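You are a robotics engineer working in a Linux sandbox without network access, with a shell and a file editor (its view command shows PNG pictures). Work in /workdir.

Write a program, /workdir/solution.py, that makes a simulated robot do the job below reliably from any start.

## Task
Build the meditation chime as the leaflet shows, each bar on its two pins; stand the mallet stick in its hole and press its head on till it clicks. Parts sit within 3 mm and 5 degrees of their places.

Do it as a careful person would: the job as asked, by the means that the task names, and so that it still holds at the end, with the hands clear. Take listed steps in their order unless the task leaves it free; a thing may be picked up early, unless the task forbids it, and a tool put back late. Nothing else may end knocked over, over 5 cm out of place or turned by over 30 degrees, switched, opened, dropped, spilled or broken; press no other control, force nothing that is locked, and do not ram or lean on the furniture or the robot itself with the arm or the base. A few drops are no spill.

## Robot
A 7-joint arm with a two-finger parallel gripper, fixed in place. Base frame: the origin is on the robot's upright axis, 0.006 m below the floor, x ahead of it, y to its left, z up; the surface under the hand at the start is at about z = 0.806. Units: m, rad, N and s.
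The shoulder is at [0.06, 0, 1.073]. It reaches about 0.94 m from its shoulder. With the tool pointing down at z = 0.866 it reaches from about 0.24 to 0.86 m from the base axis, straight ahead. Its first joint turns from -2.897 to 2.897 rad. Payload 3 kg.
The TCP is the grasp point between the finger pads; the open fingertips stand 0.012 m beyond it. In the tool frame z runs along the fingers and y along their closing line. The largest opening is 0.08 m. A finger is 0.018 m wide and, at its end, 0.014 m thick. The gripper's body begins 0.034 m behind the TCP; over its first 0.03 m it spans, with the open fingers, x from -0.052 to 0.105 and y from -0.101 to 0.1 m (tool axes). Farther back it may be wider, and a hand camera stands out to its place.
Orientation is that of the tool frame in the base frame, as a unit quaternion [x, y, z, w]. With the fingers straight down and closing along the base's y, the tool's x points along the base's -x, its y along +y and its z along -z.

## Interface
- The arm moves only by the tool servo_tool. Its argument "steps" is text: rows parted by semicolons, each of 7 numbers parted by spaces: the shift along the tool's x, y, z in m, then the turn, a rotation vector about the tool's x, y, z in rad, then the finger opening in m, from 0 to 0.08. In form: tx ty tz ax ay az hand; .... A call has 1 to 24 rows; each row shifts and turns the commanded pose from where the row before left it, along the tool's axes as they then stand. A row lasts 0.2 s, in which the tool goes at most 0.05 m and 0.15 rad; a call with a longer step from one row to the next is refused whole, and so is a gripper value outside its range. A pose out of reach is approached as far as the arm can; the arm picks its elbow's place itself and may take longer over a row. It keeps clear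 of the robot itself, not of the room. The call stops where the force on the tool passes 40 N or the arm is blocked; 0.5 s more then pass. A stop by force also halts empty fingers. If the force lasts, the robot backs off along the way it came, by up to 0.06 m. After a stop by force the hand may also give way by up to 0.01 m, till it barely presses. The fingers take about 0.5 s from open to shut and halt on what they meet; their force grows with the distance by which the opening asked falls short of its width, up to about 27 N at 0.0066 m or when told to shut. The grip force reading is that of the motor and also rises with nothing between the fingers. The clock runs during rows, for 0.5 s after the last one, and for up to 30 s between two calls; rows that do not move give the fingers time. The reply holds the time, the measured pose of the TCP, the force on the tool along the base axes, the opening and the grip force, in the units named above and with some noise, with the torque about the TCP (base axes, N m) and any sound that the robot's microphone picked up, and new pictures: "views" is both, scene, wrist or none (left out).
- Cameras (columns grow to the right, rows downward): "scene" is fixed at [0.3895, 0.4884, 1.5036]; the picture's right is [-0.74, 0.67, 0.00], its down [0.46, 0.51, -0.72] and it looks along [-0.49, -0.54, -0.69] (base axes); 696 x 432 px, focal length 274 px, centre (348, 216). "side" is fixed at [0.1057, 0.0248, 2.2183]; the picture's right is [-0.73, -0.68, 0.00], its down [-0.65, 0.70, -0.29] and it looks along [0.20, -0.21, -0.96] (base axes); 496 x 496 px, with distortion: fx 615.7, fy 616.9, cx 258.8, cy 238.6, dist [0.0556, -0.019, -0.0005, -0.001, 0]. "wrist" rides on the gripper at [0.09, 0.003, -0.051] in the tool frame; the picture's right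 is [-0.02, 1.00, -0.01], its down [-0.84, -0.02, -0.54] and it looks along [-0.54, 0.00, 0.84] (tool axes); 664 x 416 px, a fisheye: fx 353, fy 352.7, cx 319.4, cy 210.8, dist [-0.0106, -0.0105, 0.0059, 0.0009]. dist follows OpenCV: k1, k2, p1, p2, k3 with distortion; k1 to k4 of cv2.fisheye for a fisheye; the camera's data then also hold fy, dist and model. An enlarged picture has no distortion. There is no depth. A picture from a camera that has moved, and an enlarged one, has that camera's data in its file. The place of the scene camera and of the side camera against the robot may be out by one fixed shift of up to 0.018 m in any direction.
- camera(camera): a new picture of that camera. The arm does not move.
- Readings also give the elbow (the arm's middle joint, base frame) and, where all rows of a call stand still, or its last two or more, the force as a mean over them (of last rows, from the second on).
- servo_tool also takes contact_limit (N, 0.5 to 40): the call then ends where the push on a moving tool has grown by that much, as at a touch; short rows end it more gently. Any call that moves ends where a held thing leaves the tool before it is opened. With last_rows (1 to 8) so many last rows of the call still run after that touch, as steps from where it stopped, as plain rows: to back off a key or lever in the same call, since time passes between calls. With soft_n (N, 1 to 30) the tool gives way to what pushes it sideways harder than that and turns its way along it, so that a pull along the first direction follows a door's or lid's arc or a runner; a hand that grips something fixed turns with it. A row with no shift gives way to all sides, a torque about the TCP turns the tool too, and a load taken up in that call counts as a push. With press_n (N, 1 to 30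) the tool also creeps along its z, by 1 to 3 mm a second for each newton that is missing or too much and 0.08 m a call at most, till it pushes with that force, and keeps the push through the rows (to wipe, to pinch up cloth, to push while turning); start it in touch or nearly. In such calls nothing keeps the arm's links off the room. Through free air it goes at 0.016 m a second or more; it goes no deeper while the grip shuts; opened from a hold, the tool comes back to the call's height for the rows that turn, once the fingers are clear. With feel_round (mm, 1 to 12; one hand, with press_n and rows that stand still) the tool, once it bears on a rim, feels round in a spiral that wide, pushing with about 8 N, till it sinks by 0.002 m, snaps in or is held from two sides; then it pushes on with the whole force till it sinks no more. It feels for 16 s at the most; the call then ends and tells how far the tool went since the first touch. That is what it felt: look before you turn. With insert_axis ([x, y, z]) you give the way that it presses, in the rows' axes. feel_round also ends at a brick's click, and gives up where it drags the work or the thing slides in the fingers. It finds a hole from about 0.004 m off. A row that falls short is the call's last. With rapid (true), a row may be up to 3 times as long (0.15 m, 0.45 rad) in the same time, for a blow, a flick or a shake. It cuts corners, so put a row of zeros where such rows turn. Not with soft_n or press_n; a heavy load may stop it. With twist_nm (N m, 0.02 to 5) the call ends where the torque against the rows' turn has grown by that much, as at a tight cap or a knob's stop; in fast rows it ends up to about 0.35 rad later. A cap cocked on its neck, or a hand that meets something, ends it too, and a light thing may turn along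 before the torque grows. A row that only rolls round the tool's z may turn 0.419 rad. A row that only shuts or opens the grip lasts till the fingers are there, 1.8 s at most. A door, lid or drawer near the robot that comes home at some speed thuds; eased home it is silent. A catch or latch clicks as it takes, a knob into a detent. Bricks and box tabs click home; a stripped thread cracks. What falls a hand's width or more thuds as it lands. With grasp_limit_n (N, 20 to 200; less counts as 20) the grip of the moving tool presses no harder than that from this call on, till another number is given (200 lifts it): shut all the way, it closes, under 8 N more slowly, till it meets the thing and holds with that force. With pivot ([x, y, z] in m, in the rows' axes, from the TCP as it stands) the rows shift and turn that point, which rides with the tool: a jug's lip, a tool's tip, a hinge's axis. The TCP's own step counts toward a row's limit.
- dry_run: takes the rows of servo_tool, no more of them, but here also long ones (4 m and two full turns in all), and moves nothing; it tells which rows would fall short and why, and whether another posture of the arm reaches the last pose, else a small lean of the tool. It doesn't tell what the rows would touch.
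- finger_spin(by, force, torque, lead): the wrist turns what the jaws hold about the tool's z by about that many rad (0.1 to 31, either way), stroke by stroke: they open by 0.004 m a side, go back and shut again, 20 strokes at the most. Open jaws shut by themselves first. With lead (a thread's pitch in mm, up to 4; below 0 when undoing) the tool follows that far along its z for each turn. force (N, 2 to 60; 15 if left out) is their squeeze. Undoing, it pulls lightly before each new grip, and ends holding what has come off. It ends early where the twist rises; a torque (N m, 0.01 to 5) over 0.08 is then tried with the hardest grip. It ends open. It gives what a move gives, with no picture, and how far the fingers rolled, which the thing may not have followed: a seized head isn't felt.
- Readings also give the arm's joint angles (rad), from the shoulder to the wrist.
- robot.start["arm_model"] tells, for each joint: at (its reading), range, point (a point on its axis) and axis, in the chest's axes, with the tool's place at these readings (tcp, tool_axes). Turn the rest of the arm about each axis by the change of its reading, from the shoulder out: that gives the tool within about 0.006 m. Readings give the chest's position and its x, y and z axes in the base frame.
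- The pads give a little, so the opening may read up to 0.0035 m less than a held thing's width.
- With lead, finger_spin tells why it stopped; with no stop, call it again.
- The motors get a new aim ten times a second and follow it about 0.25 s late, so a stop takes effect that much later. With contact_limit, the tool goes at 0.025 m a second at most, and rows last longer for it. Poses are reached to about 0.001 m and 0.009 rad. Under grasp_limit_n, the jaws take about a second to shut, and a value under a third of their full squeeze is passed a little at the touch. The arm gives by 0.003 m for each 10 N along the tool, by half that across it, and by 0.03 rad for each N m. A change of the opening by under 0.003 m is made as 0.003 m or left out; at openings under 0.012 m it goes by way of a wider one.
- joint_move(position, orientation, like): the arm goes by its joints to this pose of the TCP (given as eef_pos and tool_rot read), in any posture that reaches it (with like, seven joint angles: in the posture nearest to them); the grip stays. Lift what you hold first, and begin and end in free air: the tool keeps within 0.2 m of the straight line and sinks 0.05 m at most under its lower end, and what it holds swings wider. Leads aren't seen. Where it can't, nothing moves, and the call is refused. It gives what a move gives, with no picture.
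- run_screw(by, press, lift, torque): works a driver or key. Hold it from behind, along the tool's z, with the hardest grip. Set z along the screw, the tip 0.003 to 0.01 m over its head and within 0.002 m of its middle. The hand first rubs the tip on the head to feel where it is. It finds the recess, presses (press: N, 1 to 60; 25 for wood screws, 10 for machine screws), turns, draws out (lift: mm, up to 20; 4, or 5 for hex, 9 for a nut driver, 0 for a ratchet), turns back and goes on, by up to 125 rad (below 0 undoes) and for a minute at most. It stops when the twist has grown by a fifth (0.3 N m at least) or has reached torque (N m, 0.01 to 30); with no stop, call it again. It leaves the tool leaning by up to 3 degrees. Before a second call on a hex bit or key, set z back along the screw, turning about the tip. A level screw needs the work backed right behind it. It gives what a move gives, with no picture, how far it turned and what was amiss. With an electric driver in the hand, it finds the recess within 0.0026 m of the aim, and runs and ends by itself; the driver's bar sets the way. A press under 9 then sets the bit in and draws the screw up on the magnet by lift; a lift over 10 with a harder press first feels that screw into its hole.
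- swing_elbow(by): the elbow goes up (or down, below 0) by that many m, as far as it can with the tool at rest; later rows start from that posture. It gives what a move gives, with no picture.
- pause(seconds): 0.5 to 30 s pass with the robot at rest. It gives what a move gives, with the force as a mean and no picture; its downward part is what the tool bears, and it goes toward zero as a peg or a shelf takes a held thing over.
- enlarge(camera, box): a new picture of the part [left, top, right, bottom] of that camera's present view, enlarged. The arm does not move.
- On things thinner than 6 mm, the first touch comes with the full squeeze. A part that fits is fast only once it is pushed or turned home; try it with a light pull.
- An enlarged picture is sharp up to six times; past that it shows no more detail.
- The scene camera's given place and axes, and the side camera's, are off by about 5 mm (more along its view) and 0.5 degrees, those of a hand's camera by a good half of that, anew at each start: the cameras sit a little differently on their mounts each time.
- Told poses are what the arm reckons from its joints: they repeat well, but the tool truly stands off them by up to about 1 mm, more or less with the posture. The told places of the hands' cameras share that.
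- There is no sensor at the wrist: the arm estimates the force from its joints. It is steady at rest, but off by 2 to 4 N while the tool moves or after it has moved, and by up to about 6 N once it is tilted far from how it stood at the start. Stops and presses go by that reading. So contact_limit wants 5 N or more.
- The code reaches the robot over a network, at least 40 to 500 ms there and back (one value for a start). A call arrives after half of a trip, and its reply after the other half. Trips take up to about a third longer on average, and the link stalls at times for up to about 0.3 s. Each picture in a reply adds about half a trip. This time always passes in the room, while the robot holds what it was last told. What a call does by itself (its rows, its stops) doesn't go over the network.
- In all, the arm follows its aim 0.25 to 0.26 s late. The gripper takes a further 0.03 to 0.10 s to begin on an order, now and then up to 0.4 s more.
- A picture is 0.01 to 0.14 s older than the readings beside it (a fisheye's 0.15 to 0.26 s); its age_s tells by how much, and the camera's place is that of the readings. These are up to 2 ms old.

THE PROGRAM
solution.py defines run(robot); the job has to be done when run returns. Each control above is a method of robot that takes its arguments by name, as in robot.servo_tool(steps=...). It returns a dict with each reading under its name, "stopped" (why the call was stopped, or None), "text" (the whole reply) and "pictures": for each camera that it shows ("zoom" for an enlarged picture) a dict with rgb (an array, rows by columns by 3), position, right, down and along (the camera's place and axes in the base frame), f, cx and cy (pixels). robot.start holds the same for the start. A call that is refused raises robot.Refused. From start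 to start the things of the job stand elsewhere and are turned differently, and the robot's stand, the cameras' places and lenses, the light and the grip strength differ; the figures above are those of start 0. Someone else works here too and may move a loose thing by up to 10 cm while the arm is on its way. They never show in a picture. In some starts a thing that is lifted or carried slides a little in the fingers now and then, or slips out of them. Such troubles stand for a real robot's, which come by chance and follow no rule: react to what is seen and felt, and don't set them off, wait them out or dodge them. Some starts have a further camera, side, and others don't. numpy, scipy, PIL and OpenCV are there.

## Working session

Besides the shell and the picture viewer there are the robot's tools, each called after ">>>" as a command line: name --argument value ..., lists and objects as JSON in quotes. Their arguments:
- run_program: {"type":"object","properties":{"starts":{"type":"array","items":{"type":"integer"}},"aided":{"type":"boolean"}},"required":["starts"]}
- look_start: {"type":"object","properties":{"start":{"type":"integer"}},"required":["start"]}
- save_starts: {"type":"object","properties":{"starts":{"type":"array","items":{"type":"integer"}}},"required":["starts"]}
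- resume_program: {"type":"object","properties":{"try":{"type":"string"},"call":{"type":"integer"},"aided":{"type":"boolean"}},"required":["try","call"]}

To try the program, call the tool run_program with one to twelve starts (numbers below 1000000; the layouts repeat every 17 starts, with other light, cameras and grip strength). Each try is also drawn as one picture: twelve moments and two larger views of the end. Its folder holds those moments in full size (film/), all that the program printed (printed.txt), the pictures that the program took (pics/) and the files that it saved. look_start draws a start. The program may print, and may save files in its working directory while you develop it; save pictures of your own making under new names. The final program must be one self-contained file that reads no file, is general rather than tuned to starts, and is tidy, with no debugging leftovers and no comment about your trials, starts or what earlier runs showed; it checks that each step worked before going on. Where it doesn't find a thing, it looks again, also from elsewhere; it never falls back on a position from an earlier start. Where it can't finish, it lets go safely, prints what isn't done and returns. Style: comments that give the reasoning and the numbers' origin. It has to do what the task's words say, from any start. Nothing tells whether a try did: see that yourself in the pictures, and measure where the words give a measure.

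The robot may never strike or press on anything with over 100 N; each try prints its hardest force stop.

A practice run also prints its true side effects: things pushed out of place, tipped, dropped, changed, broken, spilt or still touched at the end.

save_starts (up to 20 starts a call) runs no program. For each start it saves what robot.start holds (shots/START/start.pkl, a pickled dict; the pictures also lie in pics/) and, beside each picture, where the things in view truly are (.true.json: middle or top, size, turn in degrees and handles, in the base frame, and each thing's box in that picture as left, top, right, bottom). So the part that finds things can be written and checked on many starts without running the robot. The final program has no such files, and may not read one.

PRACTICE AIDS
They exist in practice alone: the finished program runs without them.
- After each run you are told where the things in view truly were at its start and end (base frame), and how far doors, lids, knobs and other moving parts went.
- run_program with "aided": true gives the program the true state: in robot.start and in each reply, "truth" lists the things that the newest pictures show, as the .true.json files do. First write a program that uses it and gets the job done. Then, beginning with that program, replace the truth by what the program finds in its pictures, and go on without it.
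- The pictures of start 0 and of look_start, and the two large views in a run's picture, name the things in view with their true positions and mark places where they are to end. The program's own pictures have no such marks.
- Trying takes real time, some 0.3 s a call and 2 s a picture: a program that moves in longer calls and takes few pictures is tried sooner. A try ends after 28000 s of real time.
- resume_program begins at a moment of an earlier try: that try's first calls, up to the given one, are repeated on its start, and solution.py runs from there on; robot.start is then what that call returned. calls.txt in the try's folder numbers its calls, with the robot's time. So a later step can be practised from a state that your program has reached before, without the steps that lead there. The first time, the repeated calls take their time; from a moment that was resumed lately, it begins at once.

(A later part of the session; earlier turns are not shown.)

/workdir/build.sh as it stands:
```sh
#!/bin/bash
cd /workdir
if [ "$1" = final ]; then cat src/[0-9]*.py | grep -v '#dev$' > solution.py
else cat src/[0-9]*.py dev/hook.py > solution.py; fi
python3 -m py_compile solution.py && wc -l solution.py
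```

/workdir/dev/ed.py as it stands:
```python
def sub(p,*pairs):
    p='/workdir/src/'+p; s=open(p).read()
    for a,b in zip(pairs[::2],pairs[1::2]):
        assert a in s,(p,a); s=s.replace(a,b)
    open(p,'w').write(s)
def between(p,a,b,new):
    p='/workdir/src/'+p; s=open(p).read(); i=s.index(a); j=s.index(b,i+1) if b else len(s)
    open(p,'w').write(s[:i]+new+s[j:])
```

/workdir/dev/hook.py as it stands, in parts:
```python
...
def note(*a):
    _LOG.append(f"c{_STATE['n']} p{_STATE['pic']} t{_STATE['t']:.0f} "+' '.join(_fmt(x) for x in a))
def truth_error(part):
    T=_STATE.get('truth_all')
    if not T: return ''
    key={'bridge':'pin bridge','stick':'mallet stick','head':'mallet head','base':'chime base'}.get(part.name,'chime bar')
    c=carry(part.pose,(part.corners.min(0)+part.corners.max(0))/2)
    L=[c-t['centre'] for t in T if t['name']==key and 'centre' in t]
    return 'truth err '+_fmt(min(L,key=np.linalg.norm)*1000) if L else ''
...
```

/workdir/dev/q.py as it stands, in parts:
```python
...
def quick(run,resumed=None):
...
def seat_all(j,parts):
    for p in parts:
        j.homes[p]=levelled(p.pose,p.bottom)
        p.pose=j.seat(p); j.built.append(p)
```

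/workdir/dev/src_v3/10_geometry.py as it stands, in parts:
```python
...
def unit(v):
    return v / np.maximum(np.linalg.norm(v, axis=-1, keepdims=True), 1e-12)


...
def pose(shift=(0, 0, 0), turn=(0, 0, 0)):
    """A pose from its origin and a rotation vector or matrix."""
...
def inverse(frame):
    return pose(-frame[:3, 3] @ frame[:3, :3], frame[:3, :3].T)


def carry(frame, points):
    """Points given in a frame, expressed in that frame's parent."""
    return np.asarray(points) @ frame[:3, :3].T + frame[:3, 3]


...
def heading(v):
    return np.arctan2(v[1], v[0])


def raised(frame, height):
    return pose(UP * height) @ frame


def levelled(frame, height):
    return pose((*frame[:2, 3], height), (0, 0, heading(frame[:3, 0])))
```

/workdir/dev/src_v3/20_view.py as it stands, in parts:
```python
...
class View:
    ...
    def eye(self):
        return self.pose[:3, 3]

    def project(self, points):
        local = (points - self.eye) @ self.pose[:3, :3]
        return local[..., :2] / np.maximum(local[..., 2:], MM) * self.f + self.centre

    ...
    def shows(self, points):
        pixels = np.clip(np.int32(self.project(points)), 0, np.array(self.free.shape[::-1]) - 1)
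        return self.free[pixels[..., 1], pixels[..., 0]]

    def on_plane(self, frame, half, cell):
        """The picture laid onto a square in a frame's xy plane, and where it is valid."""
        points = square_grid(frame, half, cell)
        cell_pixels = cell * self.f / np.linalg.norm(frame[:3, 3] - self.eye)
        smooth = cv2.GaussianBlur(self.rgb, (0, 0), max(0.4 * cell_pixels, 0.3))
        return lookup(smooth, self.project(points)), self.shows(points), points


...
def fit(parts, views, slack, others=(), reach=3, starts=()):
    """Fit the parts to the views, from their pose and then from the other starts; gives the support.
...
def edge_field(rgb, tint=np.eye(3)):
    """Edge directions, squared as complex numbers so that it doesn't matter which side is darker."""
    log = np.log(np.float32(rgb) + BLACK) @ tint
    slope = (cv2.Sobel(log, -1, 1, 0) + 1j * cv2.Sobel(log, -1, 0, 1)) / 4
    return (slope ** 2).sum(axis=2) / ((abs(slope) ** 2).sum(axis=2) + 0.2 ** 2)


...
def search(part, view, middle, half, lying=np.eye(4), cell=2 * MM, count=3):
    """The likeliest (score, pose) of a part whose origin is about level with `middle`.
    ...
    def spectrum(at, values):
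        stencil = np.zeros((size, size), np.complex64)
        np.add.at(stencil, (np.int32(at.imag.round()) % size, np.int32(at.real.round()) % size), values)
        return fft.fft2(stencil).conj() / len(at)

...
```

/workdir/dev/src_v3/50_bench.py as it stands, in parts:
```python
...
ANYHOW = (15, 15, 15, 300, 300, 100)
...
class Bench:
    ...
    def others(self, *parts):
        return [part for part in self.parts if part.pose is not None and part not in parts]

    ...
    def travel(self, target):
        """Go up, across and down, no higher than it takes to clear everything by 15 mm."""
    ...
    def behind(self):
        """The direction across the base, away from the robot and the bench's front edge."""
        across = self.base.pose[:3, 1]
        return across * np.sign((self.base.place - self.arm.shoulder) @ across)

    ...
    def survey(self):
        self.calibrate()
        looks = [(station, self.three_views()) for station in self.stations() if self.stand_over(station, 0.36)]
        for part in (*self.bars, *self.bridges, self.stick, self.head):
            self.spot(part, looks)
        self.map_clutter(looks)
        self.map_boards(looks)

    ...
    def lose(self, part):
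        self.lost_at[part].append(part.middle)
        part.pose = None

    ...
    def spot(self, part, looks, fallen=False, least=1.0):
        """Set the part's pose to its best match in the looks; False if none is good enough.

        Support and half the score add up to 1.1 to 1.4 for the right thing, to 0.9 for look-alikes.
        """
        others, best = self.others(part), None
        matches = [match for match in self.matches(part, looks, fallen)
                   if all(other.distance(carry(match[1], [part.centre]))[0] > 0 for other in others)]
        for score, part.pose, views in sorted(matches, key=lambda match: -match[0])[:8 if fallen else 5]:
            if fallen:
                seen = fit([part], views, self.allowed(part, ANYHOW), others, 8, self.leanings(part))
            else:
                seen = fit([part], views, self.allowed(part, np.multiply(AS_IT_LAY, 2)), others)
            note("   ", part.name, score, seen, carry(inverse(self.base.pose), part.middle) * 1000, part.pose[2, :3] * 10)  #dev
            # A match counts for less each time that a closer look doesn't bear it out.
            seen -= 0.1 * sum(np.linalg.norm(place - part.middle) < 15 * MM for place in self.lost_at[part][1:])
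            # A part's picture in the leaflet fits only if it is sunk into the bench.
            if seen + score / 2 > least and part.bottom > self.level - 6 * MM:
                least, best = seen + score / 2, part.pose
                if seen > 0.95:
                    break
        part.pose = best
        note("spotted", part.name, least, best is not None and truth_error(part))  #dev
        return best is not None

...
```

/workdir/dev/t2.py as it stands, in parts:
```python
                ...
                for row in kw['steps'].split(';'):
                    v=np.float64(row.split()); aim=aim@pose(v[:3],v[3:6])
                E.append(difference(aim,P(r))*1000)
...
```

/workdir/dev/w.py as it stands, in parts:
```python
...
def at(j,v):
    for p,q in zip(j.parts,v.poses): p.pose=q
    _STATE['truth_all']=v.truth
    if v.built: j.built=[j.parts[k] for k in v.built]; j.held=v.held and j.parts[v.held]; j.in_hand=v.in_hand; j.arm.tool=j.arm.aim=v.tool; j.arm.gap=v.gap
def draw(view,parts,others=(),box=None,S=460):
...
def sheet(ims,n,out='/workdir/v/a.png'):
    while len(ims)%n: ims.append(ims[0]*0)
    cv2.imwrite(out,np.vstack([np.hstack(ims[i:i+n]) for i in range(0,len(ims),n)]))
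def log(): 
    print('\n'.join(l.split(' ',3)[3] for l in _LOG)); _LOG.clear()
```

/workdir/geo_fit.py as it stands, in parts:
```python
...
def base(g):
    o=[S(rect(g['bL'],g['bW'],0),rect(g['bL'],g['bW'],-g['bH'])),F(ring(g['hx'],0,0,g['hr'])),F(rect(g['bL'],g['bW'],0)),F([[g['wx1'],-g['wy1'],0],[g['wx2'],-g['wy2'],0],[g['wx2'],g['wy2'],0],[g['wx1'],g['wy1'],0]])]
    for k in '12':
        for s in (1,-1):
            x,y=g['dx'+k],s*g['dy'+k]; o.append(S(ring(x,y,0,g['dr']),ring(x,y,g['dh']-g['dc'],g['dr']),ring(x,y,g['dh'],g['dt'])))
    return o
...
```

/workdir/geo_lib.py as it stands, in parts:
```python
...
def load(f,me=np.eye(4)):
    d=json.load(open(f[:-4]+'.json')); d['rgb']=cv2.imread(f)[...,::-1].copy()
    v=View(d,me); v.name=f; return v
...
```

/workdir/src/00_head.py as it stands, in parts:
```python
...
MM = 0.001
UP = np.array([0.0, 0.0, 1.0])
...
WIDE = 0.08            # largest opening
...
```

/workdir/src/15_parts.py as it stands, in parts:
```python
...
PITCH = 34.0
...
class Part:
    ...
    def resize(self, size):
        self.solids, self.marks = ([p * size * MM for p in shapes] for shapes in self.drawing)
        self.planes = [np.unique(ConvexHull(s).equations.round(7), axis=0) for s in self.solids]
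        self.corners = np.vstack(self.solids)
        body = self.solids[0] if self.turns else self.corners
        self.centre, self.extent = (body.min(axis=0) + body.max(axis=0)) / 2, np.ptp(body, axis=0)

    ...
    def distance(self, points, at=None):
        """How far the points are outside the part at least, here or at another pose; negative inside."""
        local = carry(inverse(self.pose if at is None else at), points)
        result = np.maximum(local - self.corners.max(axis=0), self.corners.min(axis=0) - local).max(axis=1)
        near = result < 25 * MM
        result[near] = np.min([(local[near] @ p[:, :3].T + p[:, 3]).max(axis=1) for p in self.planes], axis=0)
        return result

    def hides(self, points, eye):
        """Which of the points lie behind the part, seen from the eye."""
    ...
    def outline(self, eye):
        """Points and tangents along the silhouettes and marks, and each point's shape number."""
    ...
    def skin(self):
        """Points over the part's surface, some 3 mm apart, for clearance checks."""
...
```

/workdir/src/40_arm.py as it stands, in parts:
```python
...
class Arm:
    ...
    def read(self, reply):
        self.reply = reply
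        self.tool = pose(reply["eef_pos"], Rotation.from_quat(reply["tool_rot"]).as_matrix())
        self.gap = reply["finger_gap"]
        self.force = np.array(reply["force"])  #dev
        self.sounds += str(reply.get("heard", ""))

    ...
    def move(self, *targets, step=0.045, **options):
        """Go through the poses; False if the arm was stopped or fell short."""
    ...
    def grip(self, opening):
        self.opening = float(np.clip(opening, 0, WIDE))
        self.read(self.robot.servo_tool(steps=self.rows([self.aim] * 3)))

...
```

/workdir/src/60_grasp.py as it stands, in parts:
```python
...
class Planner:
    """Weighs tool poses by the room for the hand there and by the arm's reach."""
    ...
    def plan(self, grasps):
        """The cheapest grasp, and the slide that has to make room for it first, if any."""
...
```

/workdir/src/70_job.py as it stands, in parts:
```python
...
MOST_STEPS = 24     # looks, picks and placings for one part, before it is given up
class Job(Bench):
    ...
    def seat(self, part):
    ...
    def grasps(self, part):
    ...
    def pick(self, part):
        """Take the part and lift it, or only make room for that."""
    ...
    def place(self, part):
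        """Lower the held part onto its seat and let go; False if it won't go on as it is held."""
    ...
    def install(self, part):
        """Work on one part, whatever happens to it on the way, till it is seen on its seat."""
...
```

View /workdir/v/a.png

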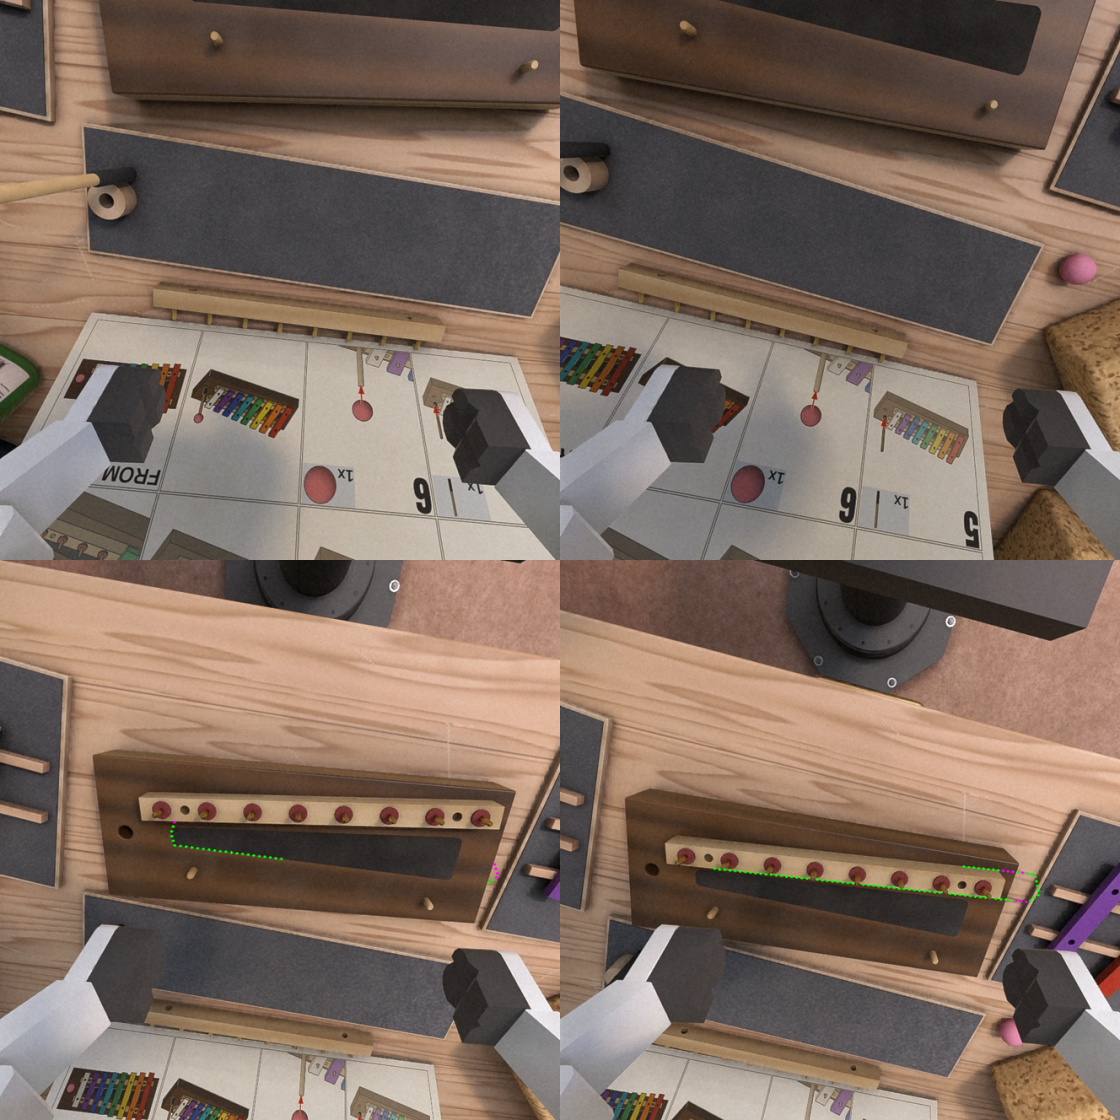

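```bash
cd /workdir && sed -n '/^def search(/,/^def stick_likeness/p' src/20_view.py; sed -n '1,/^def visible_outline/p' src/20_view.py; sed -n '/^def make_bridge/,/^def make_stick/p' src/15_parts.py
```

```text
def search(part, view, middle, half, lying=np.eye(4), cell=2 * MM, count=3):
    """The likeliest (score, pose) of a part whose origin is about level with `middle`.

    The outline from above is matched, in every turn, against the picture laid onto that level.
    """
    rgb, valid, places = view.on_plane(pose(middle), half, cell)
    edges = valid * edge_field(rgb, part.tint)
    paint = valid * paint_likeness(rgb, part.paint) if part.paint else None
    if part.paint and paint.sum() * cell ** 2 < (12 * MM) ** 2:
        return []

    model = copy.copy(part)
    model.pose = lying
    points, tangents, _ = model.outline(10 * UP)
    seen = ~model.hides(points, 10 * UP)
    points, normals = points[seen] @ (1, 1j, 0) / cell, unit(tangents[seen, :2]) @ (1j, -1)

    size = fft.next_fast_len(len(rgb) + int(abs(points).max()))

    def spectrum(at, values):
        stencil = np.zeros((size, size), np.complex64)
        np.add.at(stencil, (np.int32(at.imag.round()) % size, np.int32(at.real.round()) % size), values)
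        return fft.fft2(stencil).conj() / len(at)

    edges = fft.fft2(np.complex64(edges), (size, size))
    paint = fft.fft2(np.complex64(paint), (size, size)) if part.paint else None
    turns = part.turns if lying[2, 2] > 0.9 else 1
    angles = np.arange(0, 2 * np.pi / turns, 1.6 / abs(points).max()) if turns else [0.0]
    score, turn = np.full(valid.shape, -1.0), np.zeros(valid.shape)
    for angle in angles:
        spin = np.exp(1j * angle)
        match = edges * spectrum(points * spin, (normals * spin) ** 2)
        if part.paint:
            # The paint has to fill the outline, and to end soon outside it.
            inner = np.r_[points * 0.85, points * 0.4]
            outer = points * (1 + 4 / abs(points.real).max()) + 1j * points.imag * 0.8 * (turns > 0)
            match = match / 2 + paint * (spectrum(inner * spin, 1) - spectrum(outer * spin, 0.7)) / 2
        match = fft.ifft2(match).real[:len(rgb), :len(rgb)]
        turn[match > score] = angle
        score = np.maximum(score, match)
    return [(score[best], pose(places[best], (0, 0, turn[best])) @ lying) for best in peaks(score, places, count)]


def stick_likeness(views, joints, ways, shaft, mm):
# ---------------------------------------------------------------------------
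# Measuring in the hand camera's pictures
# ---------------------------------------------------------------------------

GAMMA = 2.2     # of the pictures' brightness scale
BLACK = 25      # added to a brightness, it keeps the grain in dark areas from counting as edges


def told_pose(picture):
    axes = np.column_stack([picture["right"], picture["down"], picture["along"]])
    return pose(picture["position"], Rotation.from_matrix(axes).as_matrix())


def lookup(image, pixels):
    return cv2.remap(image, np.float32(pixels), None, cv2.INTER_LINEAR, borderMode=cv2.BORDER_REPLICATE)


def square_grid(frame, half, cell):
    steps = np.arange(-half, half, cell)
    return carry(frame, np.stack([*np.meshgrid(steps, steps), np.zeros((len(steps),) * 2)], axis=-1))


class View:
    """An enlarged picture (it has no distortion), with the hand as it then stood."""

    def __init__(self, picture, mount_error, hand):
        self.rgb = np.ascontiguousarray(picture["rgb"], np.uint8)
        self.light = np.float32(self.rgb) ** GAMMA
        self.f = picture["f"]
        self.centre = np.array([picture["cx"], picture["cy"]]) - 0.5
        self.told = told_pose(picture)
        self.pose = self.told @ mount_error
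        self.hand = hand

    @property
    def eye(self):
        return self.pose[:3, 3]

    def project(self, points):
        local = (points - self.eye) @ self.pose[:3, :3]
        return local[..., :2] / np.maximum(local[..., 2:], MM) * self.f + self.centre

    def free(self):
        """The pixels that are inside the picture and beside the hand, by 15 mrad or more."""
        free = np.zeros(self.rgb.shape[:2], np.uint8)
        free[5:-5, 5:-5] = 1
        for solid in self.hand.solids[:5]:
            hull = cv2.convexHull(np.int32(self.project(carry(self.hand.pose, solid))))
            cv2.fillConvexPoly(free, hull, 0)
            cv2.polylines(free, [hull], True, 0, int(0.03 * self.f))
        return free > 0

    def shows(self, points):
        pixels = np.clip(np.int32(self.project(points)), 0, np.array(self.free.shape[::-1]) - 1)
        return self.free[pixels[..., 1], pixels[..., 0]]

    def on_plane(self, frame, half, cell):
        """The picture laid onto a square in a frame's xy plane, and where it is valid."""
        points = square_grid(frame, half, cell)
        cell_pixels = cell * self.f / np.linalg.norm(frame[:3, 3] - self.eye)
        smooth = cv2.GaussianBlur(self.rgb, (0, 0), max(0.4 * cell_pixels, 0.3))
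        return lookup(smooth, self.project(points)), self.shows(points), points


def nearest_edges(view, points, tangents, reach, tint):
    """For each outline point, the likeliest edge across the outline within about `reach`.

    Gives the direction across, the edge's offset along it, a weight from 0 to 1 and
    the length that a pixel covers there.
    """
    across = unit(np.cross(tangents, points - view.eye))
    along = np.cross(unit(points - view.eye), across)
    pixels = view.project(points)
    per_across, per_along = ((view.project(points + 1e-4 * way) - pixels) / 1e-4 for way in (across, along))
    pixel = 1 / np.linalg.norm(per_across, axis=1)
    reach = np.maximum(reach, 1.2 * pixel)[:, None]
    step = np.maximum(reach / 3, pixel[:, None])
    ticks = np.arange(-10, 11)
    line = pixels[:, None] + (per_across * step)[:, None] * ticks[:, None]
    light = np.mean([lookup(view.light, line + (per_along * step * k)[:, None]) for k in (-1, -0.5, 0, 0.5, 1)], axis=0)
    # Blur spreads the light evenly, so an edge is where the light changes fastest.
    # Its contrast, a difference of logarithms, is alike in light and shade.
    slope, contrast = (np.linalg.norm((profile[:, 2:] - profile[:, :-2]) @ tint, axis=2) for profile in (
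        light / (light.mean(axis=1, keepdims=True) + BLACK ** GAMMA), np.log(light ** (1 / GAMMA) + BLACK)))
    before, here, after, contrast = slope[:, :-2], slope[:, 1:-1], slope[:, 2:], contrast[:, 1:-1]
    vertex = np.clip(0.5 * (before - after) / np.minimum(before - 2 * here + after, -1e-9), -1, 1)
    offsets = (ticks[2:-2] + vertex) * step
    # Wood grain has contrasts of about 0.1, the parts' outlines of 0.3 and more.
    strength = (here > before) * (here >= after) * contrast ** 2 / (contrast ** 2 + 0.15 ** 2)
    likelihood = strength * np.exp(-0.5 * (offsets / reach) ** 2)
    best = np.arange(len(points)), likelihood.argmax(axis=1)
    return across, offsets[best], likelihood[best] ** 2 / (likelihood.sum(axis=1) + 0.01), pixel


def visible_outline(parts, view, others):
def make_bridge():
    body = block(271.6, 18.05, BRIDGE_HEIGHT)
    # A bridge runs 3.3 degrees askew on the base, so its own pitch is a little longer.
    pitch = PITCH * 1.0016
    pins = (np.arange(8) - 3.5) * pitch
    solids = [body] + [rod(x, 0, (0, 6.8), (FELT_HEIGHT, 6.8)) for x in pins]
    solids += [rod(x, 0, (FELT_HEIGHT, 1.9), (8, 1.9), (14.7, 1.9), (PIN_HEIGHT, 0.95)) for x in pins]
    return Part("bridge", solids, [ring(side * 3 * pitch, 0, 0, 3.47) for side in (-1, 1)])


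def make_bar(number, colour):
    length = 153.4 - 6.97 * number
    # The holes are at the nodes of the bar's first mode, 0.224 of its length from the ends.
    holes = [ring(side * 0.2765 * length, 0, 0, 3.03) for side in (-1, 1)]
    return Part(colour + " bar", [block(length, 20, BAR_THICKNESS)], holes, BAR_PAINTS[colour])


def make_stick():
```

```bash
cd /workdir && python3 - <<'E'
import sys; sys.path.insert(0,'dev')
from ed import *
sub('20_view.py','''    size = fft.next_fast_len(len(rgb) + int(abs(points).max()))
''','''    # On its side, only the edges across its length tell a bridge from any long edge.
    weights = 1 + 8 * normals.real ** 2 * (lying[2, 2] < 0.9 and not part.paint)
    size = fft.next_fast_len(len(rgb) + int(abs(points).max()))
''','spectrum(points * spin, (normals * spin) ** 2)','spectrum(points * spin, (normals * spin) ** 2 * weights / weights.mean())')
sub('50_bench.py','''            # A part's picture in the leaflet fits only if it is sunk into the bench.
            if seen + score / 2 > least and part.bottom > self.level - 6 * MM:''','''            # A part's picture in the leaflet, or the edges of another part, fit only if it is sunk into something.
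            sunk = part.bottom < self.level - 6 * MM or any(np.mean(other.distance(part.skin()) < -3 * MM) > 0.12 for other in others)
            if seen + score / 2 > least and not sunk:''')
E
cat > dev/t1.py <<'E'
exec(open('/workdir/dev/q.py').read())
j,view=quick('016_start10'); seat_all(j,j.bridges[:1]); b=j.bridges[1]; j.lose(b); ims=[]
for n in (45,48,51):
    V=[view(n+k) for k in range(3)]; v=V[0]; st=v.eye+v.pose[:3,2]*(j.level-v.eye[2])/v.pose[2,2]
    ok=j.spot(b,[(st,V)],fallen=True); log()
    ims.append(draw(v,[b],j.others(b),S=560)); b.pose=None
sheet(ims[:2],2)
E
time python3 dev/t1.py | cut -c1-100; grep -n "def skin" -A12 src/15_parts.py; grep -n "def distance" -A14 src/15_parts.py
```

```text
    bridge 0.31 0.32 [-115.6 150.2 25.0] [2.3 9.7 -0.4]
    bridge 0.31 0.34 [-75.9 143.7 32.7] [-4.7 8.7 1.1]
    bridge 0.29 0.36 [-36.0 121.6 -15.3] [5.1 6.8 -5.3]
    bridge 0.29 0.57 [136.4 343.7 -18.8] [3.2 8.5 4.2]
    bridge 0.29 0.32 [3.5 124.6 -16.4] [-4.4 7.4 -5.0]
    bridge 0.29 0.34 [-49.5 148.1 39.2] [1.1 9.7 -2.2]
    bridge 0.28 0.53 [125.1 327.3 -21.7] [-3.0 7.6 5.8]
    bridge 0.28 0.57 [143.6 365.6 -34.0] [2.8 9.0 3.5]
spotted bridge 1.00 False
    bridge 0.30 0.30 [-114.2 152.1 39.6] [-2.9 8.6 -4.2]
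    bridge 0.30 0.30 [-122.0 111.9 22.3] [3.7 8.5 -3.8]
    bridge 0.30 0.30 [-84.9 146.6 35.5] [-0.0 10.0 -0.1]
    bridge 0.29 0.28 [-123.9 372.9 24.9] [-1.2 9.9 1.2]
    bridge 0.29 0.25 [-120.6 438.4 12.0] [0.2 9.9 -1.2]
    bridge 0.29 0.33 [-93.9 133.6 -16.2] [1.7 8.7 -4.6]
    bridge 0.29 0.35 [-212.3 482.3 -41.1] [1.1 5.8 8.1]
    bridge 0.28 0.30 [-169.3 444.1 -22.7] [0.1 10.0 -0.2]
spotted bridge 1.00 False
    bridge 0.32 0.34 [-123.0 -19.1 44.6] [1.8 5.6 -8.1]
    bridge 0.31 0.31 [-82.7 -15.0 41.0] [-3.1 8.5 -4.2]
    bridge 0.30 0.30 [-53.7 8.2 42.9] [-3.5 8.0 -4.9]
    bridge 0.30 0.77 [20.9 -33.3 9.7] [0.2 -0.2 10.0]
    bridge 0.29 0.76 [-43.1 -16.7 12.5] [0.5 9.4 -3.2]
    bridge 0.29 0.62 [-14.4 -41.5 23.4] [1.0 -0.7 9.9]
    bridge 0.29 0.27 [34.7 -88.4 -11.2] [1.3 9.9 0.3]
    bridge 0.29 0.55 [-76.1 -21.1 13.8] [0.4 10.0 -0.9]
spotted bridge 1.00 False
117:    def skin(self):
118-        """Points over the part's surface, some 3 mm apart, for clearance checks."""
119-        points = []
120-        for solid in self.solids:
121-            if len(solid) == 8:
122-                low, high = solid.min(axis=0), solid.max(axis=0)
123-                grid = np.stack(np.meshgrid(*(np.linspace(a, b, int((b - a) / (3 * MM)) + 2)
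124-                                              for a, b in zip(low, high))), -1).reshape(-1, 3)
125-                points.append(grid[np.any((grid == low) | (grid == high), axis=1)])
126-            else:
127-                rings = solid[::2].reshape(-1, 12, 3)
128-                for lower, upper in zip(rings, rings[1:]):
129-                    points.extend(np.linspace(lower, upper, int((upper - lower)[0, 2] / (3 * MM)) + 2))
67:    def distance(self, points, at=None):
68-        """How far the points are outside the part at least, here or at another pose; negative inside."""
69-        local = carry(inverse(self.pose if at is None else at), points)
70-        result = np.maximum(local - self.corners.max(axis=0), self.corners.min(axis=0) - local).max(axis=1)
71-        near = result < 25 * MM
72-        result[near] = np.min([(local[near] @ p[:, :3].T + p[:, 3]).max(axis=1) for p in self.planes], axis=0)
73-        return result
74-
75-    def hides(self, points, eye):
76-        """Which of the points lie behind the part, seen from the eye."""
77-        points, eye = carry(inverse(self.pose), points), carry(inverse(self.pose), eye)
78-        rays = unit(points - eye)
79-        hidden = np.zeros(len(points), bool)
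80-        for solid, planes in zip(self.solids, self.planes):
81-            middle = solid.mean(axis=0)
real	1m54.216s
user	1m54.238s
sys	0m0.130s
```

```bash
cd /workdir && cat > dev/t1.py <<'E'
exec(open('/workdir/dev/q.py').read())
j,view=quick('016_start10'); seat_all(j,j.bridges[:1]); b=j.bridges[1]; ims=[]
V=[view(45+k) for k in range(3)]; v=V[0]
t=[t for t in v.truth if t['name']=='pin bridge']; t=min(t,key=lambda t:t['centre'][2]); print(t, carry(inverse(j.base.pose),t['centre'])*1e3, j.level)
best=0
for yaw in (0,np.pi):
    a=np.radians([x for k,x in t.items() if 'turn' in k][0])+yaw
    b.pose=pose(t['centre'],(0,0,a))@pose(turn=(np.pi/2,0,0)); s=fit([b],V,ANYHOW,j.others(b),8); print(s,b.pose[2],b.bottom-j.level)
    if s>best: best,P=s,b.pose
b.pose=P; pickle.dump(P,open('/workdir/v/P.pkl','wb'))
for v in V:
  for h in (9,13):
    r=search(b,v,np.r_[b.place[:2],j.level+h*MM],.28,pose(turn=(np.pi/2,0,0)),count=12); print(h,[(round(s,2),int(np.linalg.norm(a[:3,3]-b.place)*1e3)) for s,a in r if np.linalg.norm(a[:3,3]-b.place)<.05], round(r[0][0],2))
v=V[0]
rgb,valid,_=v.on_plane(levelled(b.pose,b.place[2]),.16,2*MM); e=edge_field(rgb); k=lambda x:cv2.resize(x[60:100],None,fx=6,fy=6,interpolation=0)
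cv2.imwrite('/workdir/v/a.png',np.vstack([k(rgb[...,::-1]),k(np.uint8(np.dstack([np.clip(e.real,0,1),0*e.real,np.clip(-e.real,0,1)])*255)),draw(v,[b],j.others(b),box=(150,250,400),S=960)[150:450]]))
E
time python3 dev/t1.py | cut -c1-200
```

```text
{'name': 'pin bridge', 'centre': [0.688, 0.012, 0.817], 'size': [0.27, 0.018, 0.034], 'yaw': 87.0, 'tilt': 90, 'foot_top_z': [0.808, 0.826]} [ 29.76 247.53 -27.9 ] 0.8090183180758924Traceback (most recent call last):
  File "/workdir/dev/t1.py", line 7, in <module>
    a=np.radians([x for k,x in t.items() if 'turn' in k][0])+yaw
                 ~~~~~~~~~~~~~~~~~~~~~~~~~~~~~~~~~~~~~~~^^^
IndexError: list index out of range

real	0m1.039s
user	0m1.081s
sys	0m0.096s
```

View /workdir/v/a.png

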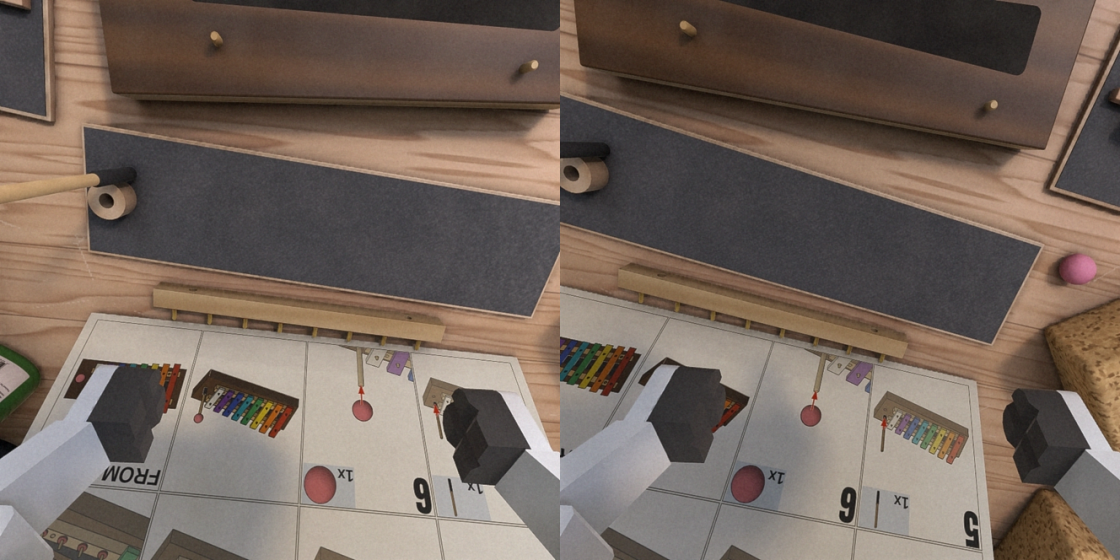

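```bash
cd /workdir && sed -i "s/\[x for k,x in t.items() if 'turn' in k\]\[0\]/t['yaw']/; s/; print(t, carry.*$//" dev/t1.py; time python3 dev/t1.py | sed 's/np.float64//g' | cut -c1-200
```

```text
0.9492481203007518 [-0.    1.    0.02  0.82] -0.0014686167633705116
0.16450304593973278 [0.09 0.8  0.59 0.81] -0.02562235283378278
9 [] 0.29
13 [] 0.29
9 [] 0.28
13 [] 0.3
9 [] 0.31
13 [] 0.31
real	0m5.507s
user	0m5.621s
sys	0m0.068s
```

View /workdir/v/a.png

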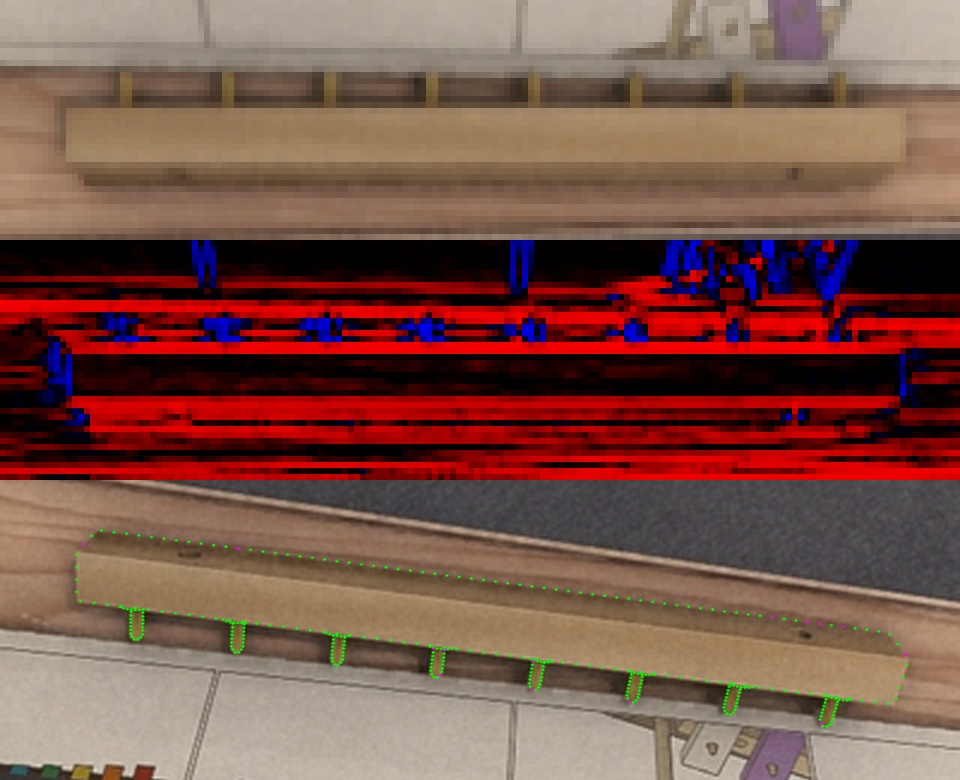

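```bash
cd /workdir && sed -n '/^def stick_likeness/,/^def socket_way/p' src/20_view.py | head -32; cat > dev/t2.py <<'E'
exec(open('/workdir/dev/q.py').read())
for f in sorted(glob.glob('/workdir/v/q_*.pkl')):
    run=os.path.basename(f)[2:-4]; j,view=quick(run); b=j.bridges[0]; out=run
    for n in (10,13,16):
        v=view(n); hsv=cv2.cvtColor(np.float32(cv2.GaussianBlur(v.rgb,(0,0),1)/255),cv2.COLOR_RGB2HSV)
        def s(P):
            P=P[v.shows(P)]; q=np.int32(v.project(P)); x=hsv[q[:,1],q[:,0]]; 
            return '-' if len(x)<3 else '%2.0f/%2.0f s%.2f'%(*np.percentile(x[:,0],(15,85)),np.median(x[:,1]))
        P=carry(b.pose,[(x*34*j.mm,y*MM,0) for x in range(-2,3) for y in (-4,0,4)])
        B=np.array([carry(j.base.pose,(x,0,-36*j.mm))-y*j.behind() for x in np.arange(-.15,.15,.01) for y in (.085,.09,.1)])
        out+=f' | {s(P)} : {s(B)} m{np.median(hsv[...,0][(hsv[...,1]>.2)&(hsv[...,0]<60)]):.0f}'
    print(out)
E
python3 dev/t2.py
```

```text
def stick_likeness(views, joints, ways, shaft, mm):
    """How well the views show the sleeve ending at the joints, and that many mm of shaft along the ways.

    A rail has two such sides, and a board's border such a change from black to wood; only the stick has both.
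    """
    # The rest of the sleeve may be hidden in the holder.
    marks = np.arange(-31.5, shaft, 9)
    total, count = 0, 0
    for view in views:
        smooth = cv2.GaussianBlur(view.rgb, (0, 0), 1)
        # Wood lies on wood and black on dark, so faint edges have to count.
        edges = edge_field(smooth, 3 * np.eye(3))
        edges, shade = np.float32(np.dstack([edges.real, edges.imag])), np.log(np.float32(smooth.max(axis=2)) + BLACK)
        across = unit(np.cross(ways, joints - view.eye))
        normal = -(unit(view.project(joints + ways * MM) - view.project(joints)) @ (1, -1j)) ** 2
        samples = []
        for mark in marks:
            axis, radius = joints + ways * mark * mm, (SLEEVE_RADIUS if mark < 0 else SHAFT_RADIUS) * mm
            sides = [(lookup(edges, view.project(axis + side * across)) @ (1, 1j) * normal).real
                     for side in (-radius, radius)]
            samples.append((np.minimum(*sides).clip(0), lookup(shade, view.project(axis)), view.shows(axis)))
        sides, shades, shown = map(np.array, zip(*samples))
        wood, black = shown & (marks > 0)[:, None, None], shown & (marks < 0)[:, None, None]
        outline = np.sqrt(np.prod([sides.sum(0, where=part) / part.sum(0).clip(4) for part in (wood, black)], axis=0))
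        step = shades.min(0, where=wood, initial=9) - shades.max(0, where=black, initial=0)
        two_toned = step.clip(0) / (shades.max(0, where=shown, initial=0) - shades.min(0) + 0.15).clip(0.15)
        total, count = total + 2.5 * outline * two_toned * shown.mean(0), count + shown.mean(0)
    return total / np.maximum(count, len(views) / 2)


def search_stick(views, middle, half, mm, upright):
    """The likeliest (score, pose) of the stick, standing on or lying over the level of `middle`.
012_start0 | - : 29/30 s0.42 m24 | 23/24 s0.41 : 28/29 s0.39 m29 | 23/24 s0.42 : 28/30 s0.40 m29
012_start1 | 29/29 s0.45 : 21/22 s0.35 m22 | 29/29 s0.47 : 21/22 s0.34 m22 | 29/30 s0.48 : 21/22 s0.33 m22
014_start11 | 29/30 s0.37 : 33/34 s0.43 m33 | 29/30 s0.38 : 32/33 s0.40 m33 | 29/30 s0.39 : 32/34 s0.40 m33
014_start5 | 30/31 s0.35 : 33/35 s0.37 m36 | 29/30 s0.36 : 31/33 s0.33 m33 | 30/31 s0.37 : 31/34 s0.34 m32
015_start3 | 37/38 s0.37 : 26/27 s0.35 m26 | 36/37 s0.39 : 25/27 s0.31 m26 | 36/37 s0.41 : 25/27 s0.33 m27
015_start6 | - : 37/38 s0.50 m31 | 32/32 s0.41 : 36/37 s0.47 m37 | 31/32 s0.43 : 36/38 s0.48 m37
016_start10 | - : 23/25 s0.33 m24 | 31/32 s0.35 : 21/24 s0.30 m24 | 31/32 s0.35 : 20/24 s0.31 m24
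016_start7 | - : 22/23 s0.36 m22 | 25/26 s0.47 : 21/22 s0.34 m22 | 25/26 s0.49 : 21/22 s0.34 m22
016_start8 | 35/36 s0.41 : 39/40 s0.40 m38 | 35/36 s0.42 : 38/40 s0.37 m39 | 35/36 s0.42 : 38/40 s0.37 m38
017_start12 | 24/24 s0.30 : 19/21 s0.23 m21 | 24/25 s0.31 : 18/21 s0.22 m21 | 23/24 s0.31 : 18/21 s0.22 m22
017_start14 | 35/36 s0.41 : 24/26 s0.36 m23 | 35/36 s0.42 : 24/25 s0.34 m25 | 35/36 s0.43 : 24/25 s0.33 m25
017_start2 | - : 22/24 s0.29 m23 | 28/29 s0.43 : 23/26 s0.27 m24 | 28/29 s0.41 : 23/25 s0.29 m24
017_start9 | - : 33/36 s0.33 m33 | 38/40 s0.37 : 33/37 s0.30 m35 | 38/39 s0.38 : 34/36 s0.32 m35
023_start22 | 35/35 s0.46 : 32/34 s0.36 m34 | 34/35 s0.47 : 31/34 s0.32 m33 | 34/35 s0.48 : 32/34 s0.33 m32
```

```bash
cd /workdir && ./S 016_start7 016_start8 | grep bridge: | cut -c1-200; grep -h "^c.*spotted bridge" -B1 runs/016_start{7,8,10}/log.txt | grep "  bridge" | awk '$5>0.0' | cut -c1-100 | grep -v "10.0\]" | head; cat > dev/t2.py <<'E'
exec(open('/workdir/dev/q.py').read())
j,view=quick('016_start10'); b=j.bridges[1]; P=pickle.load(open('/workdir/v/P.pkl','rb'))
def search2(part, view, middle, half, lying, cell, tint, W, neg):
    rgb, valid, places = view.on_plane(pose(middle), half, cell)
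    edges = valid * edge_field(rgb, tint*np.eye(3))
    model = copy.copy(part); model.pose = lying
    points, tangents, _ = model.outline(10 * UP); seen = ~model.hides(points, 10 * UP)
    points, normals = points[seen] @ (1, 1j, 0) / cell, unit(tangents[seen, :2]) @ (1j, -1)
    weights = 1 + W * normals.real ** 2; weights/=weights.sum()
    if neg:
        c=normals.real**2>.5; s=PITCH*j.mm/4/cell
        points,normals,weights=np.r_[points,points[c]+s,points[c]-s],np.r_[normals,normals[c],normals[c]],np.r_[weights,-weights[c]*neg/2,-weights[c]*neg/2]
    size = fft.next_fast_len(len(rgb) + int(abs(points).max()))
    def spectrum(at, values):
        stencil = np.zeros((size, size), np.complex64)
        np.add.at(stencil, (np.int32(at.imag.round()) % size, np.int32(at.real.round()) % size), values)
        return fft.fft2(stencil).conj()
    edges = fft.fft2(np.complex64(edges), (size, size)); score=np.full(valid.shape,-1.)
    for angle in np.arange(0, 2 * np.pi, 1.6 / abs(points).max()):
        spin = np.exp(1j * angle)
        score=np.maximum(score,fft.ifft2(edges * spectrum(points * spin, (normals * spin) ** 2*weights)).real[:len(rgb), :len(rgb)])
    d=carry(inverse(P),places); near=np.linalg.norm(d,axis=-1)<.008; far=abs(d[...,2])>.02
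    return score[near].max(),score[far].max()
for cell,tint,W,neg in ((2,3,0,0),(2,3,2,0),(2,3,0,1),(2,3,2,1),(2,1,2,1),(1.4,3,0,1),(1.4,3,2,1)):
    print(cell,tint,W,neg,*['%.2f/%.2f'%search2(b,view(n),np.r_[P[:2,3],j.level+13*MM],.2,pose(turn=(np.pi/2,0,0)),cell*MM,tint,W,neg) for n in (45,46,47,48)],flush=True)
E
time python3 dev/t2.py
```

```text
p22 bridge: g11 !p24:bridge slipped bri? bri+ g13 L =0.8
p35 bridge: g30 !p37:bridge slipped bri? bri+ slidep43 !p47:hand's way g49 L =0.3
p22 bridge: g2 >p24:{'heard': 'thud'} [2.8, -0.8, 0.9] 0.03 !p24:bridge slipped bri+ g2 L =0.2
p35 bridge: g13 >p37:{'heard': 'thud'} [1.2, -0.9, 0.9] 0.03 !p37:bridge slipped bri? bri+ g12 L =0.9
c142 p47 t271     bridge 0.20 0.20 [59.4 232.4 -22.0] [-0.3 -1.7 9.9]
c142 p47 t271     bridge 0.44 0.68 [1.5 96.6 -27.7] [0.0 4.9 -8.7]
c148 p50 t306     bridge 0.20 0.22 [3.4 238.2 -21.6] [-0.0 -1.6 9.9]
c148 p50 t306     bridge 0.44 0.72 [-11.1 97.7 -26.5] [0.0 5.5 -8.3]
c195 p66 t464     bridge 0.27 0.54 [-9.2 -44.7 31.2] [-1.3 0.4 9.9]
c202 p69 t501     bridge 0.45 0.96 [-24.4 -55.6 -19.0] [-0.1 9.9 1.1]
c219 p75 t542     bridge 0.27 0.54 [-9.3 -43.6 29.4] [-1.2 0.4 9.9]
c233 p80 t595     bridge 0.27 0.50 [-8.9 -48.0 29.7] [-1.2 -0.8 9.9]
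c239 p83 t631     bridge 0.46 0.96 [-23.8 -56.3 -16.1] [-0.1 10.0 0.9]
2 3 0 0 0.47/0.50 0.46/0.50 0.46/0.50 0.41/0.50
2 3 2 0 0.21/0.24 0.20/0.25 0.17/0.27 0.14/0.22
2 3 0 1 0.71/0.61 0.70/0.60 0.66/0.59 0.64/0.59
2 3 2 1 0.62/0.42 0.60/0.40 0.53/0.38 0.54/0.38
2 1 2 1 0.51/0.32 0.48/0.31 0.43/0.30 0.41/0.30
1.4 3 0 1 0.74/0.59 0.70/0.58 0.69/0.56 0.70/0.57
1.4 3 2 1 0.66/0.47 0.60/0.42 0.57/0.38 0.56/0.38
real	0m12.822s
user	0m12.841s
sys	0m0.192s
```

```bash
cd /workdir && python3 - <<'E'
import sys; sys.path.insert(0,'dev')
from ed import *
sub('20_view.py','''
    # On its side, only the edges across its length tell a bridge from any long edge.
    weights = 1 + 8 * normals.real ** 2 * (lying[2, 2] < 0.9 and not part.paint)
''','''    weights = np.ones(len(points))
    if lying[2, 2] < 0.9 and not part.paint:
        # On its side, a bridge differs from any long edge only by the edges across it: at its pins, but not beside them.
        across, aside = normals.real ** 2 > 0.5, PITCH * MM / 4 / cell
        points = np.r_[points, points[across] - aside, points[across] + aside]
        normals = np.r_[normals, normals[across], normals[across]]
        weights = np.r_[1 + 2 * across, np.full(2 * across.sum(), -1.5)] * len(points) / np.sum(1 + 2 * across)

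''','(normals * spin) ** 2 * weights / weights.mean())','(normals * spin) ** 2 * weights)')
E
cat > dev/t1.py <<'E'
exec(open('/workdir/dev/q.py').read())
j,view=quick('016_start10'); seat_all(j,j.bridges[:1]); b=j.bridges[1]; j.homes[b]=levelled(b.pose,b.bottom); j.lose(b); ims=[]
for n in (51,48,45):
    V=[view(n+k) for k in range(3)]; v=V[0]; st=v.eye+v.pose[:3,2]*(j.level-v.eye[2])/v.pose[2,2]
    ok=j.spot(b,[(st,V)],fallen=True); log()
Planner(j,b).plan(j.grasps(b)); log()
E
time python3 dev/t1.py | cut -c1-120
```

```text
    bridge 0.41 0.71 [-8.9 -19.2 25.4] [-0.8 9.4 -3.3]
    bridge 0.40 0.74 [-43.1 -16.8 12.6] [0.5 9.4 -3.2]
    bridge 0.40 0.67 [-37.3 -49.5 -11.6] [-2.5 8.3 5.0]
    bridge 0.34 0.79 [2.5 -42.6 36.7] [-0.1 4.2 -9.1]
    bridge 0.34 0.46 [-17.9 -41.9 30.4] [-0.8 4.5 8.9]
    bridge 0.33 0.54 [27.5 -58.0 24.9] [1.9 8.5 -4.9]
    bridge 0.30 0.77 [20.9 -33.3 9.7] [0.2 -0.2 10.0]
    bridge 0.29 0.62 [-14.4 -41.5 23.4] [1.0 -0.7 9.9]
spotted bridge 1.00 False
    bridge 0.43 0.85 [31.5 242.0 -14.2] [0.3 8.7 -4.9]
    bridge 0.39 0.87 [-5.2 245.1 -29.1] [-0.1 10.0 0.2]
    bridge 0.39 0.81 [-39.0 248.9 -29.4] [-0.1 10.0 0.2]
    bridge 0.34 0.32 [-74.5 94.2 19.8] [-3.4 9.4 -0.0]
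    bridge 0.34 0.81 [-39.0 248.8 -29.4] [-0.1 10.0 0.2]
    bridge 0.34 0.83 [29.9 242.2 -17.3] [-0.5 7.0 -7.1]
    bridge 0.33 0.83 [-3.8 247.8 -20.0] [-0.7 6.8 -7.3]
    bridge 0.33 0.32 [-42.7 91.5 31.9] [0.2 10.0 0.1]
spotted bridge 1.07 
    bridge 0.50 0.95 [28.2 240.3 -28.1] [-0.0 10.0 0.2]
spotted bridge 1.20 
plan 94.10 58.60 [-0.0 5.5 13.7] [-0.0 -54.2 18.5] 130.87 47.68
real	1m17.608s
user	1m17.702s
sys	0m0.109s
```

```bash
cd /workdir && cat > dev/x_side.py <<'E'

# tip the part out of a rolled hand, then let the program recover; ROUNDS times
def _build(self):
    R=np.random.default_rng(SEED); self.survey()
    for part in PARTS(self):
        if part in self.built: self.built.remove(part)
        try:
            while not self.held: self.pick(part)
            home=self.homes[part]; f=R.uniform(*SPAN); p=home[:3,3]*(1-f)+self.seat(part)[:3,3]*f; p[2]=self.level+HIGH
            at=pose(p,(0,0,heading(part.pose[:3,0])+R.uniform(-.25,.25)))
            self.travel(raised(at@inverse(self.in_hand),.03))
            self.move(at@pose(turn=(R.choice([-1,1])*ROLL,0,0))@inverse(self.in_hand),contact_limit=10)
            self.held=None; self.arm.grip(WIDE); self.lose(part); self.move(raised(at@inverse(self.in_hand),.06))
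        except Setback as e: note('SETBACK',e)
        try: self.install(part)
        except Failure as e: note('FAILED',e); break
        self.lost_at.clear(); self.snags.clear()
Job.build=_build; MOST_STEPS=12; ROLL=.9; HIGH=.125; SPAN=(0,.6); SEED=0
E
python3 dev/mk.py 017_start14 bridge x_side.py 'PARTS=lambda s:[s.bridges[0]]*2+[s.bridges[1]]*2'
```

```text
call 52
```

>>> resume_program --try "017_start14" --call 52 --aided true

```text
start 14: the program ran to its end; ended at 533 s after 204 calls; force stops 0; side effects: ch bridge was dropped, not set down; picture: runs/025_start14/film.png
truly, at the start (base frame, m): chime base middle [0.511, 0.171, 0.815], turned -96.0 degrees; pin bridge middle [0.62, 0.143, 0.815], turned 95.0 degrees; pin bridge middle [0.666, 0.189, 0.815], turned 95.0 degrees; chime bar middle [0.422, 0.471, 0.811], turned 88.0 degrees; chime bar middle [0.518, -0.146, 0.811], turned -79.0 degrees; chime bar middle [0.484, -0.242, 0.811], turned 82.0 degrees; chime bar middle [0.405, 0.392, 0.811], turned -86.0 degrees; chime bar middle [0.433, 0.601, 0.811], turned -96.0 degrees; chime bar middle [0.519, -0.084, 0.811], turned 87.0 degrees; chime bar middle [0.438, 0.527, 0.811], turned -117.0 degrees; chime bar middle [0.519, -0.201, 0.811], turned 95.0 degrees; mallet stick middle [0.658, 0.005, 0.871], turned 8.0 degrees; mallet head middle [0.672, 0.487, 0.803], turned -44.0 degrees; bar board middle [0.423, 0.5, 0.799], turned -92.0 degrees
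truly, at the end (base frame, m): chime base middle [0.511, 0.171, 0.815], turned -96.0 degrees; pin bridge middle [0.613, 0.162, 0.801], turned 92.0 degrees; pin bridge middle [0.666, 0.189, 0.815], turned 95.0 degrees; chime bar middle [0.422, 0.471, 0.811], turned 88.0 degrees; chime bar middle [0.518, -0.146, 0.811], turned -79.0 degrees; chime bar middle [0.484, -0.242, 0.811], turned 82.0 degrees; chime bar middle [0.405, 0.392, 0.811], turned -86.0 degrees; chime bar middle [0.433, 0.601, 0.811], turned -96.0 degrees; chime bar middle [0.519, -0.084, 0.811], turned 87.0 degrees; chime bar middle [0.438, 0.527, 0.811], turned -117.0 degrees; chime bar middle [0.519, -0.201, 0.811], turned 95.0 degrees; mallet stick middle [0.659, 0.005, 0.871], turned 8.0 degrees; mallet head middle [0.672, 0.487, 0.803], turned -44.0 degrees; bridge board middle [0.67, 0.189, 0.805], turned -87.0 degrees; chime leaflet middle [0.866, 0.257, 0.924], turned -77.0 degrees; add key middle [0.687, -0.165, 0.85], slid to -0.0 (shut 0.0, open 0.002)
truly, parts that move: middle bench drawer slides from 0 (shut) to 360 (open) mm: 0 at the start, 0 to 0 on the way, 0 at the end; add key slides from 0 (shut) to 2 (open) mm: -0 at the start, -0 to -0 on the way, -0 at the end; start key slides from 0 (shut) to 2 (open) mm: -0 at the start, -0 to -0 on the way, -0 at the end; mat spray trigger turns from 0 (shut) to 20 (open) degrees: -0 at the start, -0 to -0 on the way, -0 at the end
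The chime is built, and the mallet stands in its hole with its head on.
```

```bash
cd /workdir && ./S 025_start14 | cut -c1-900
```

```text
#025_start14 g12
p2 bridge: bri? bri+ !p8:bridge isn't bri? bri+ !p15:hand's way !p19:hand's way !p23:hand's way !p27:hand's way !p31:hand's way !p35:hand's way !p39:hand's way !p43:hand's way !p47:hand's way !p51:hand's way !p55:hand's way p55 FAILED the bridge couldn't be fitted
```

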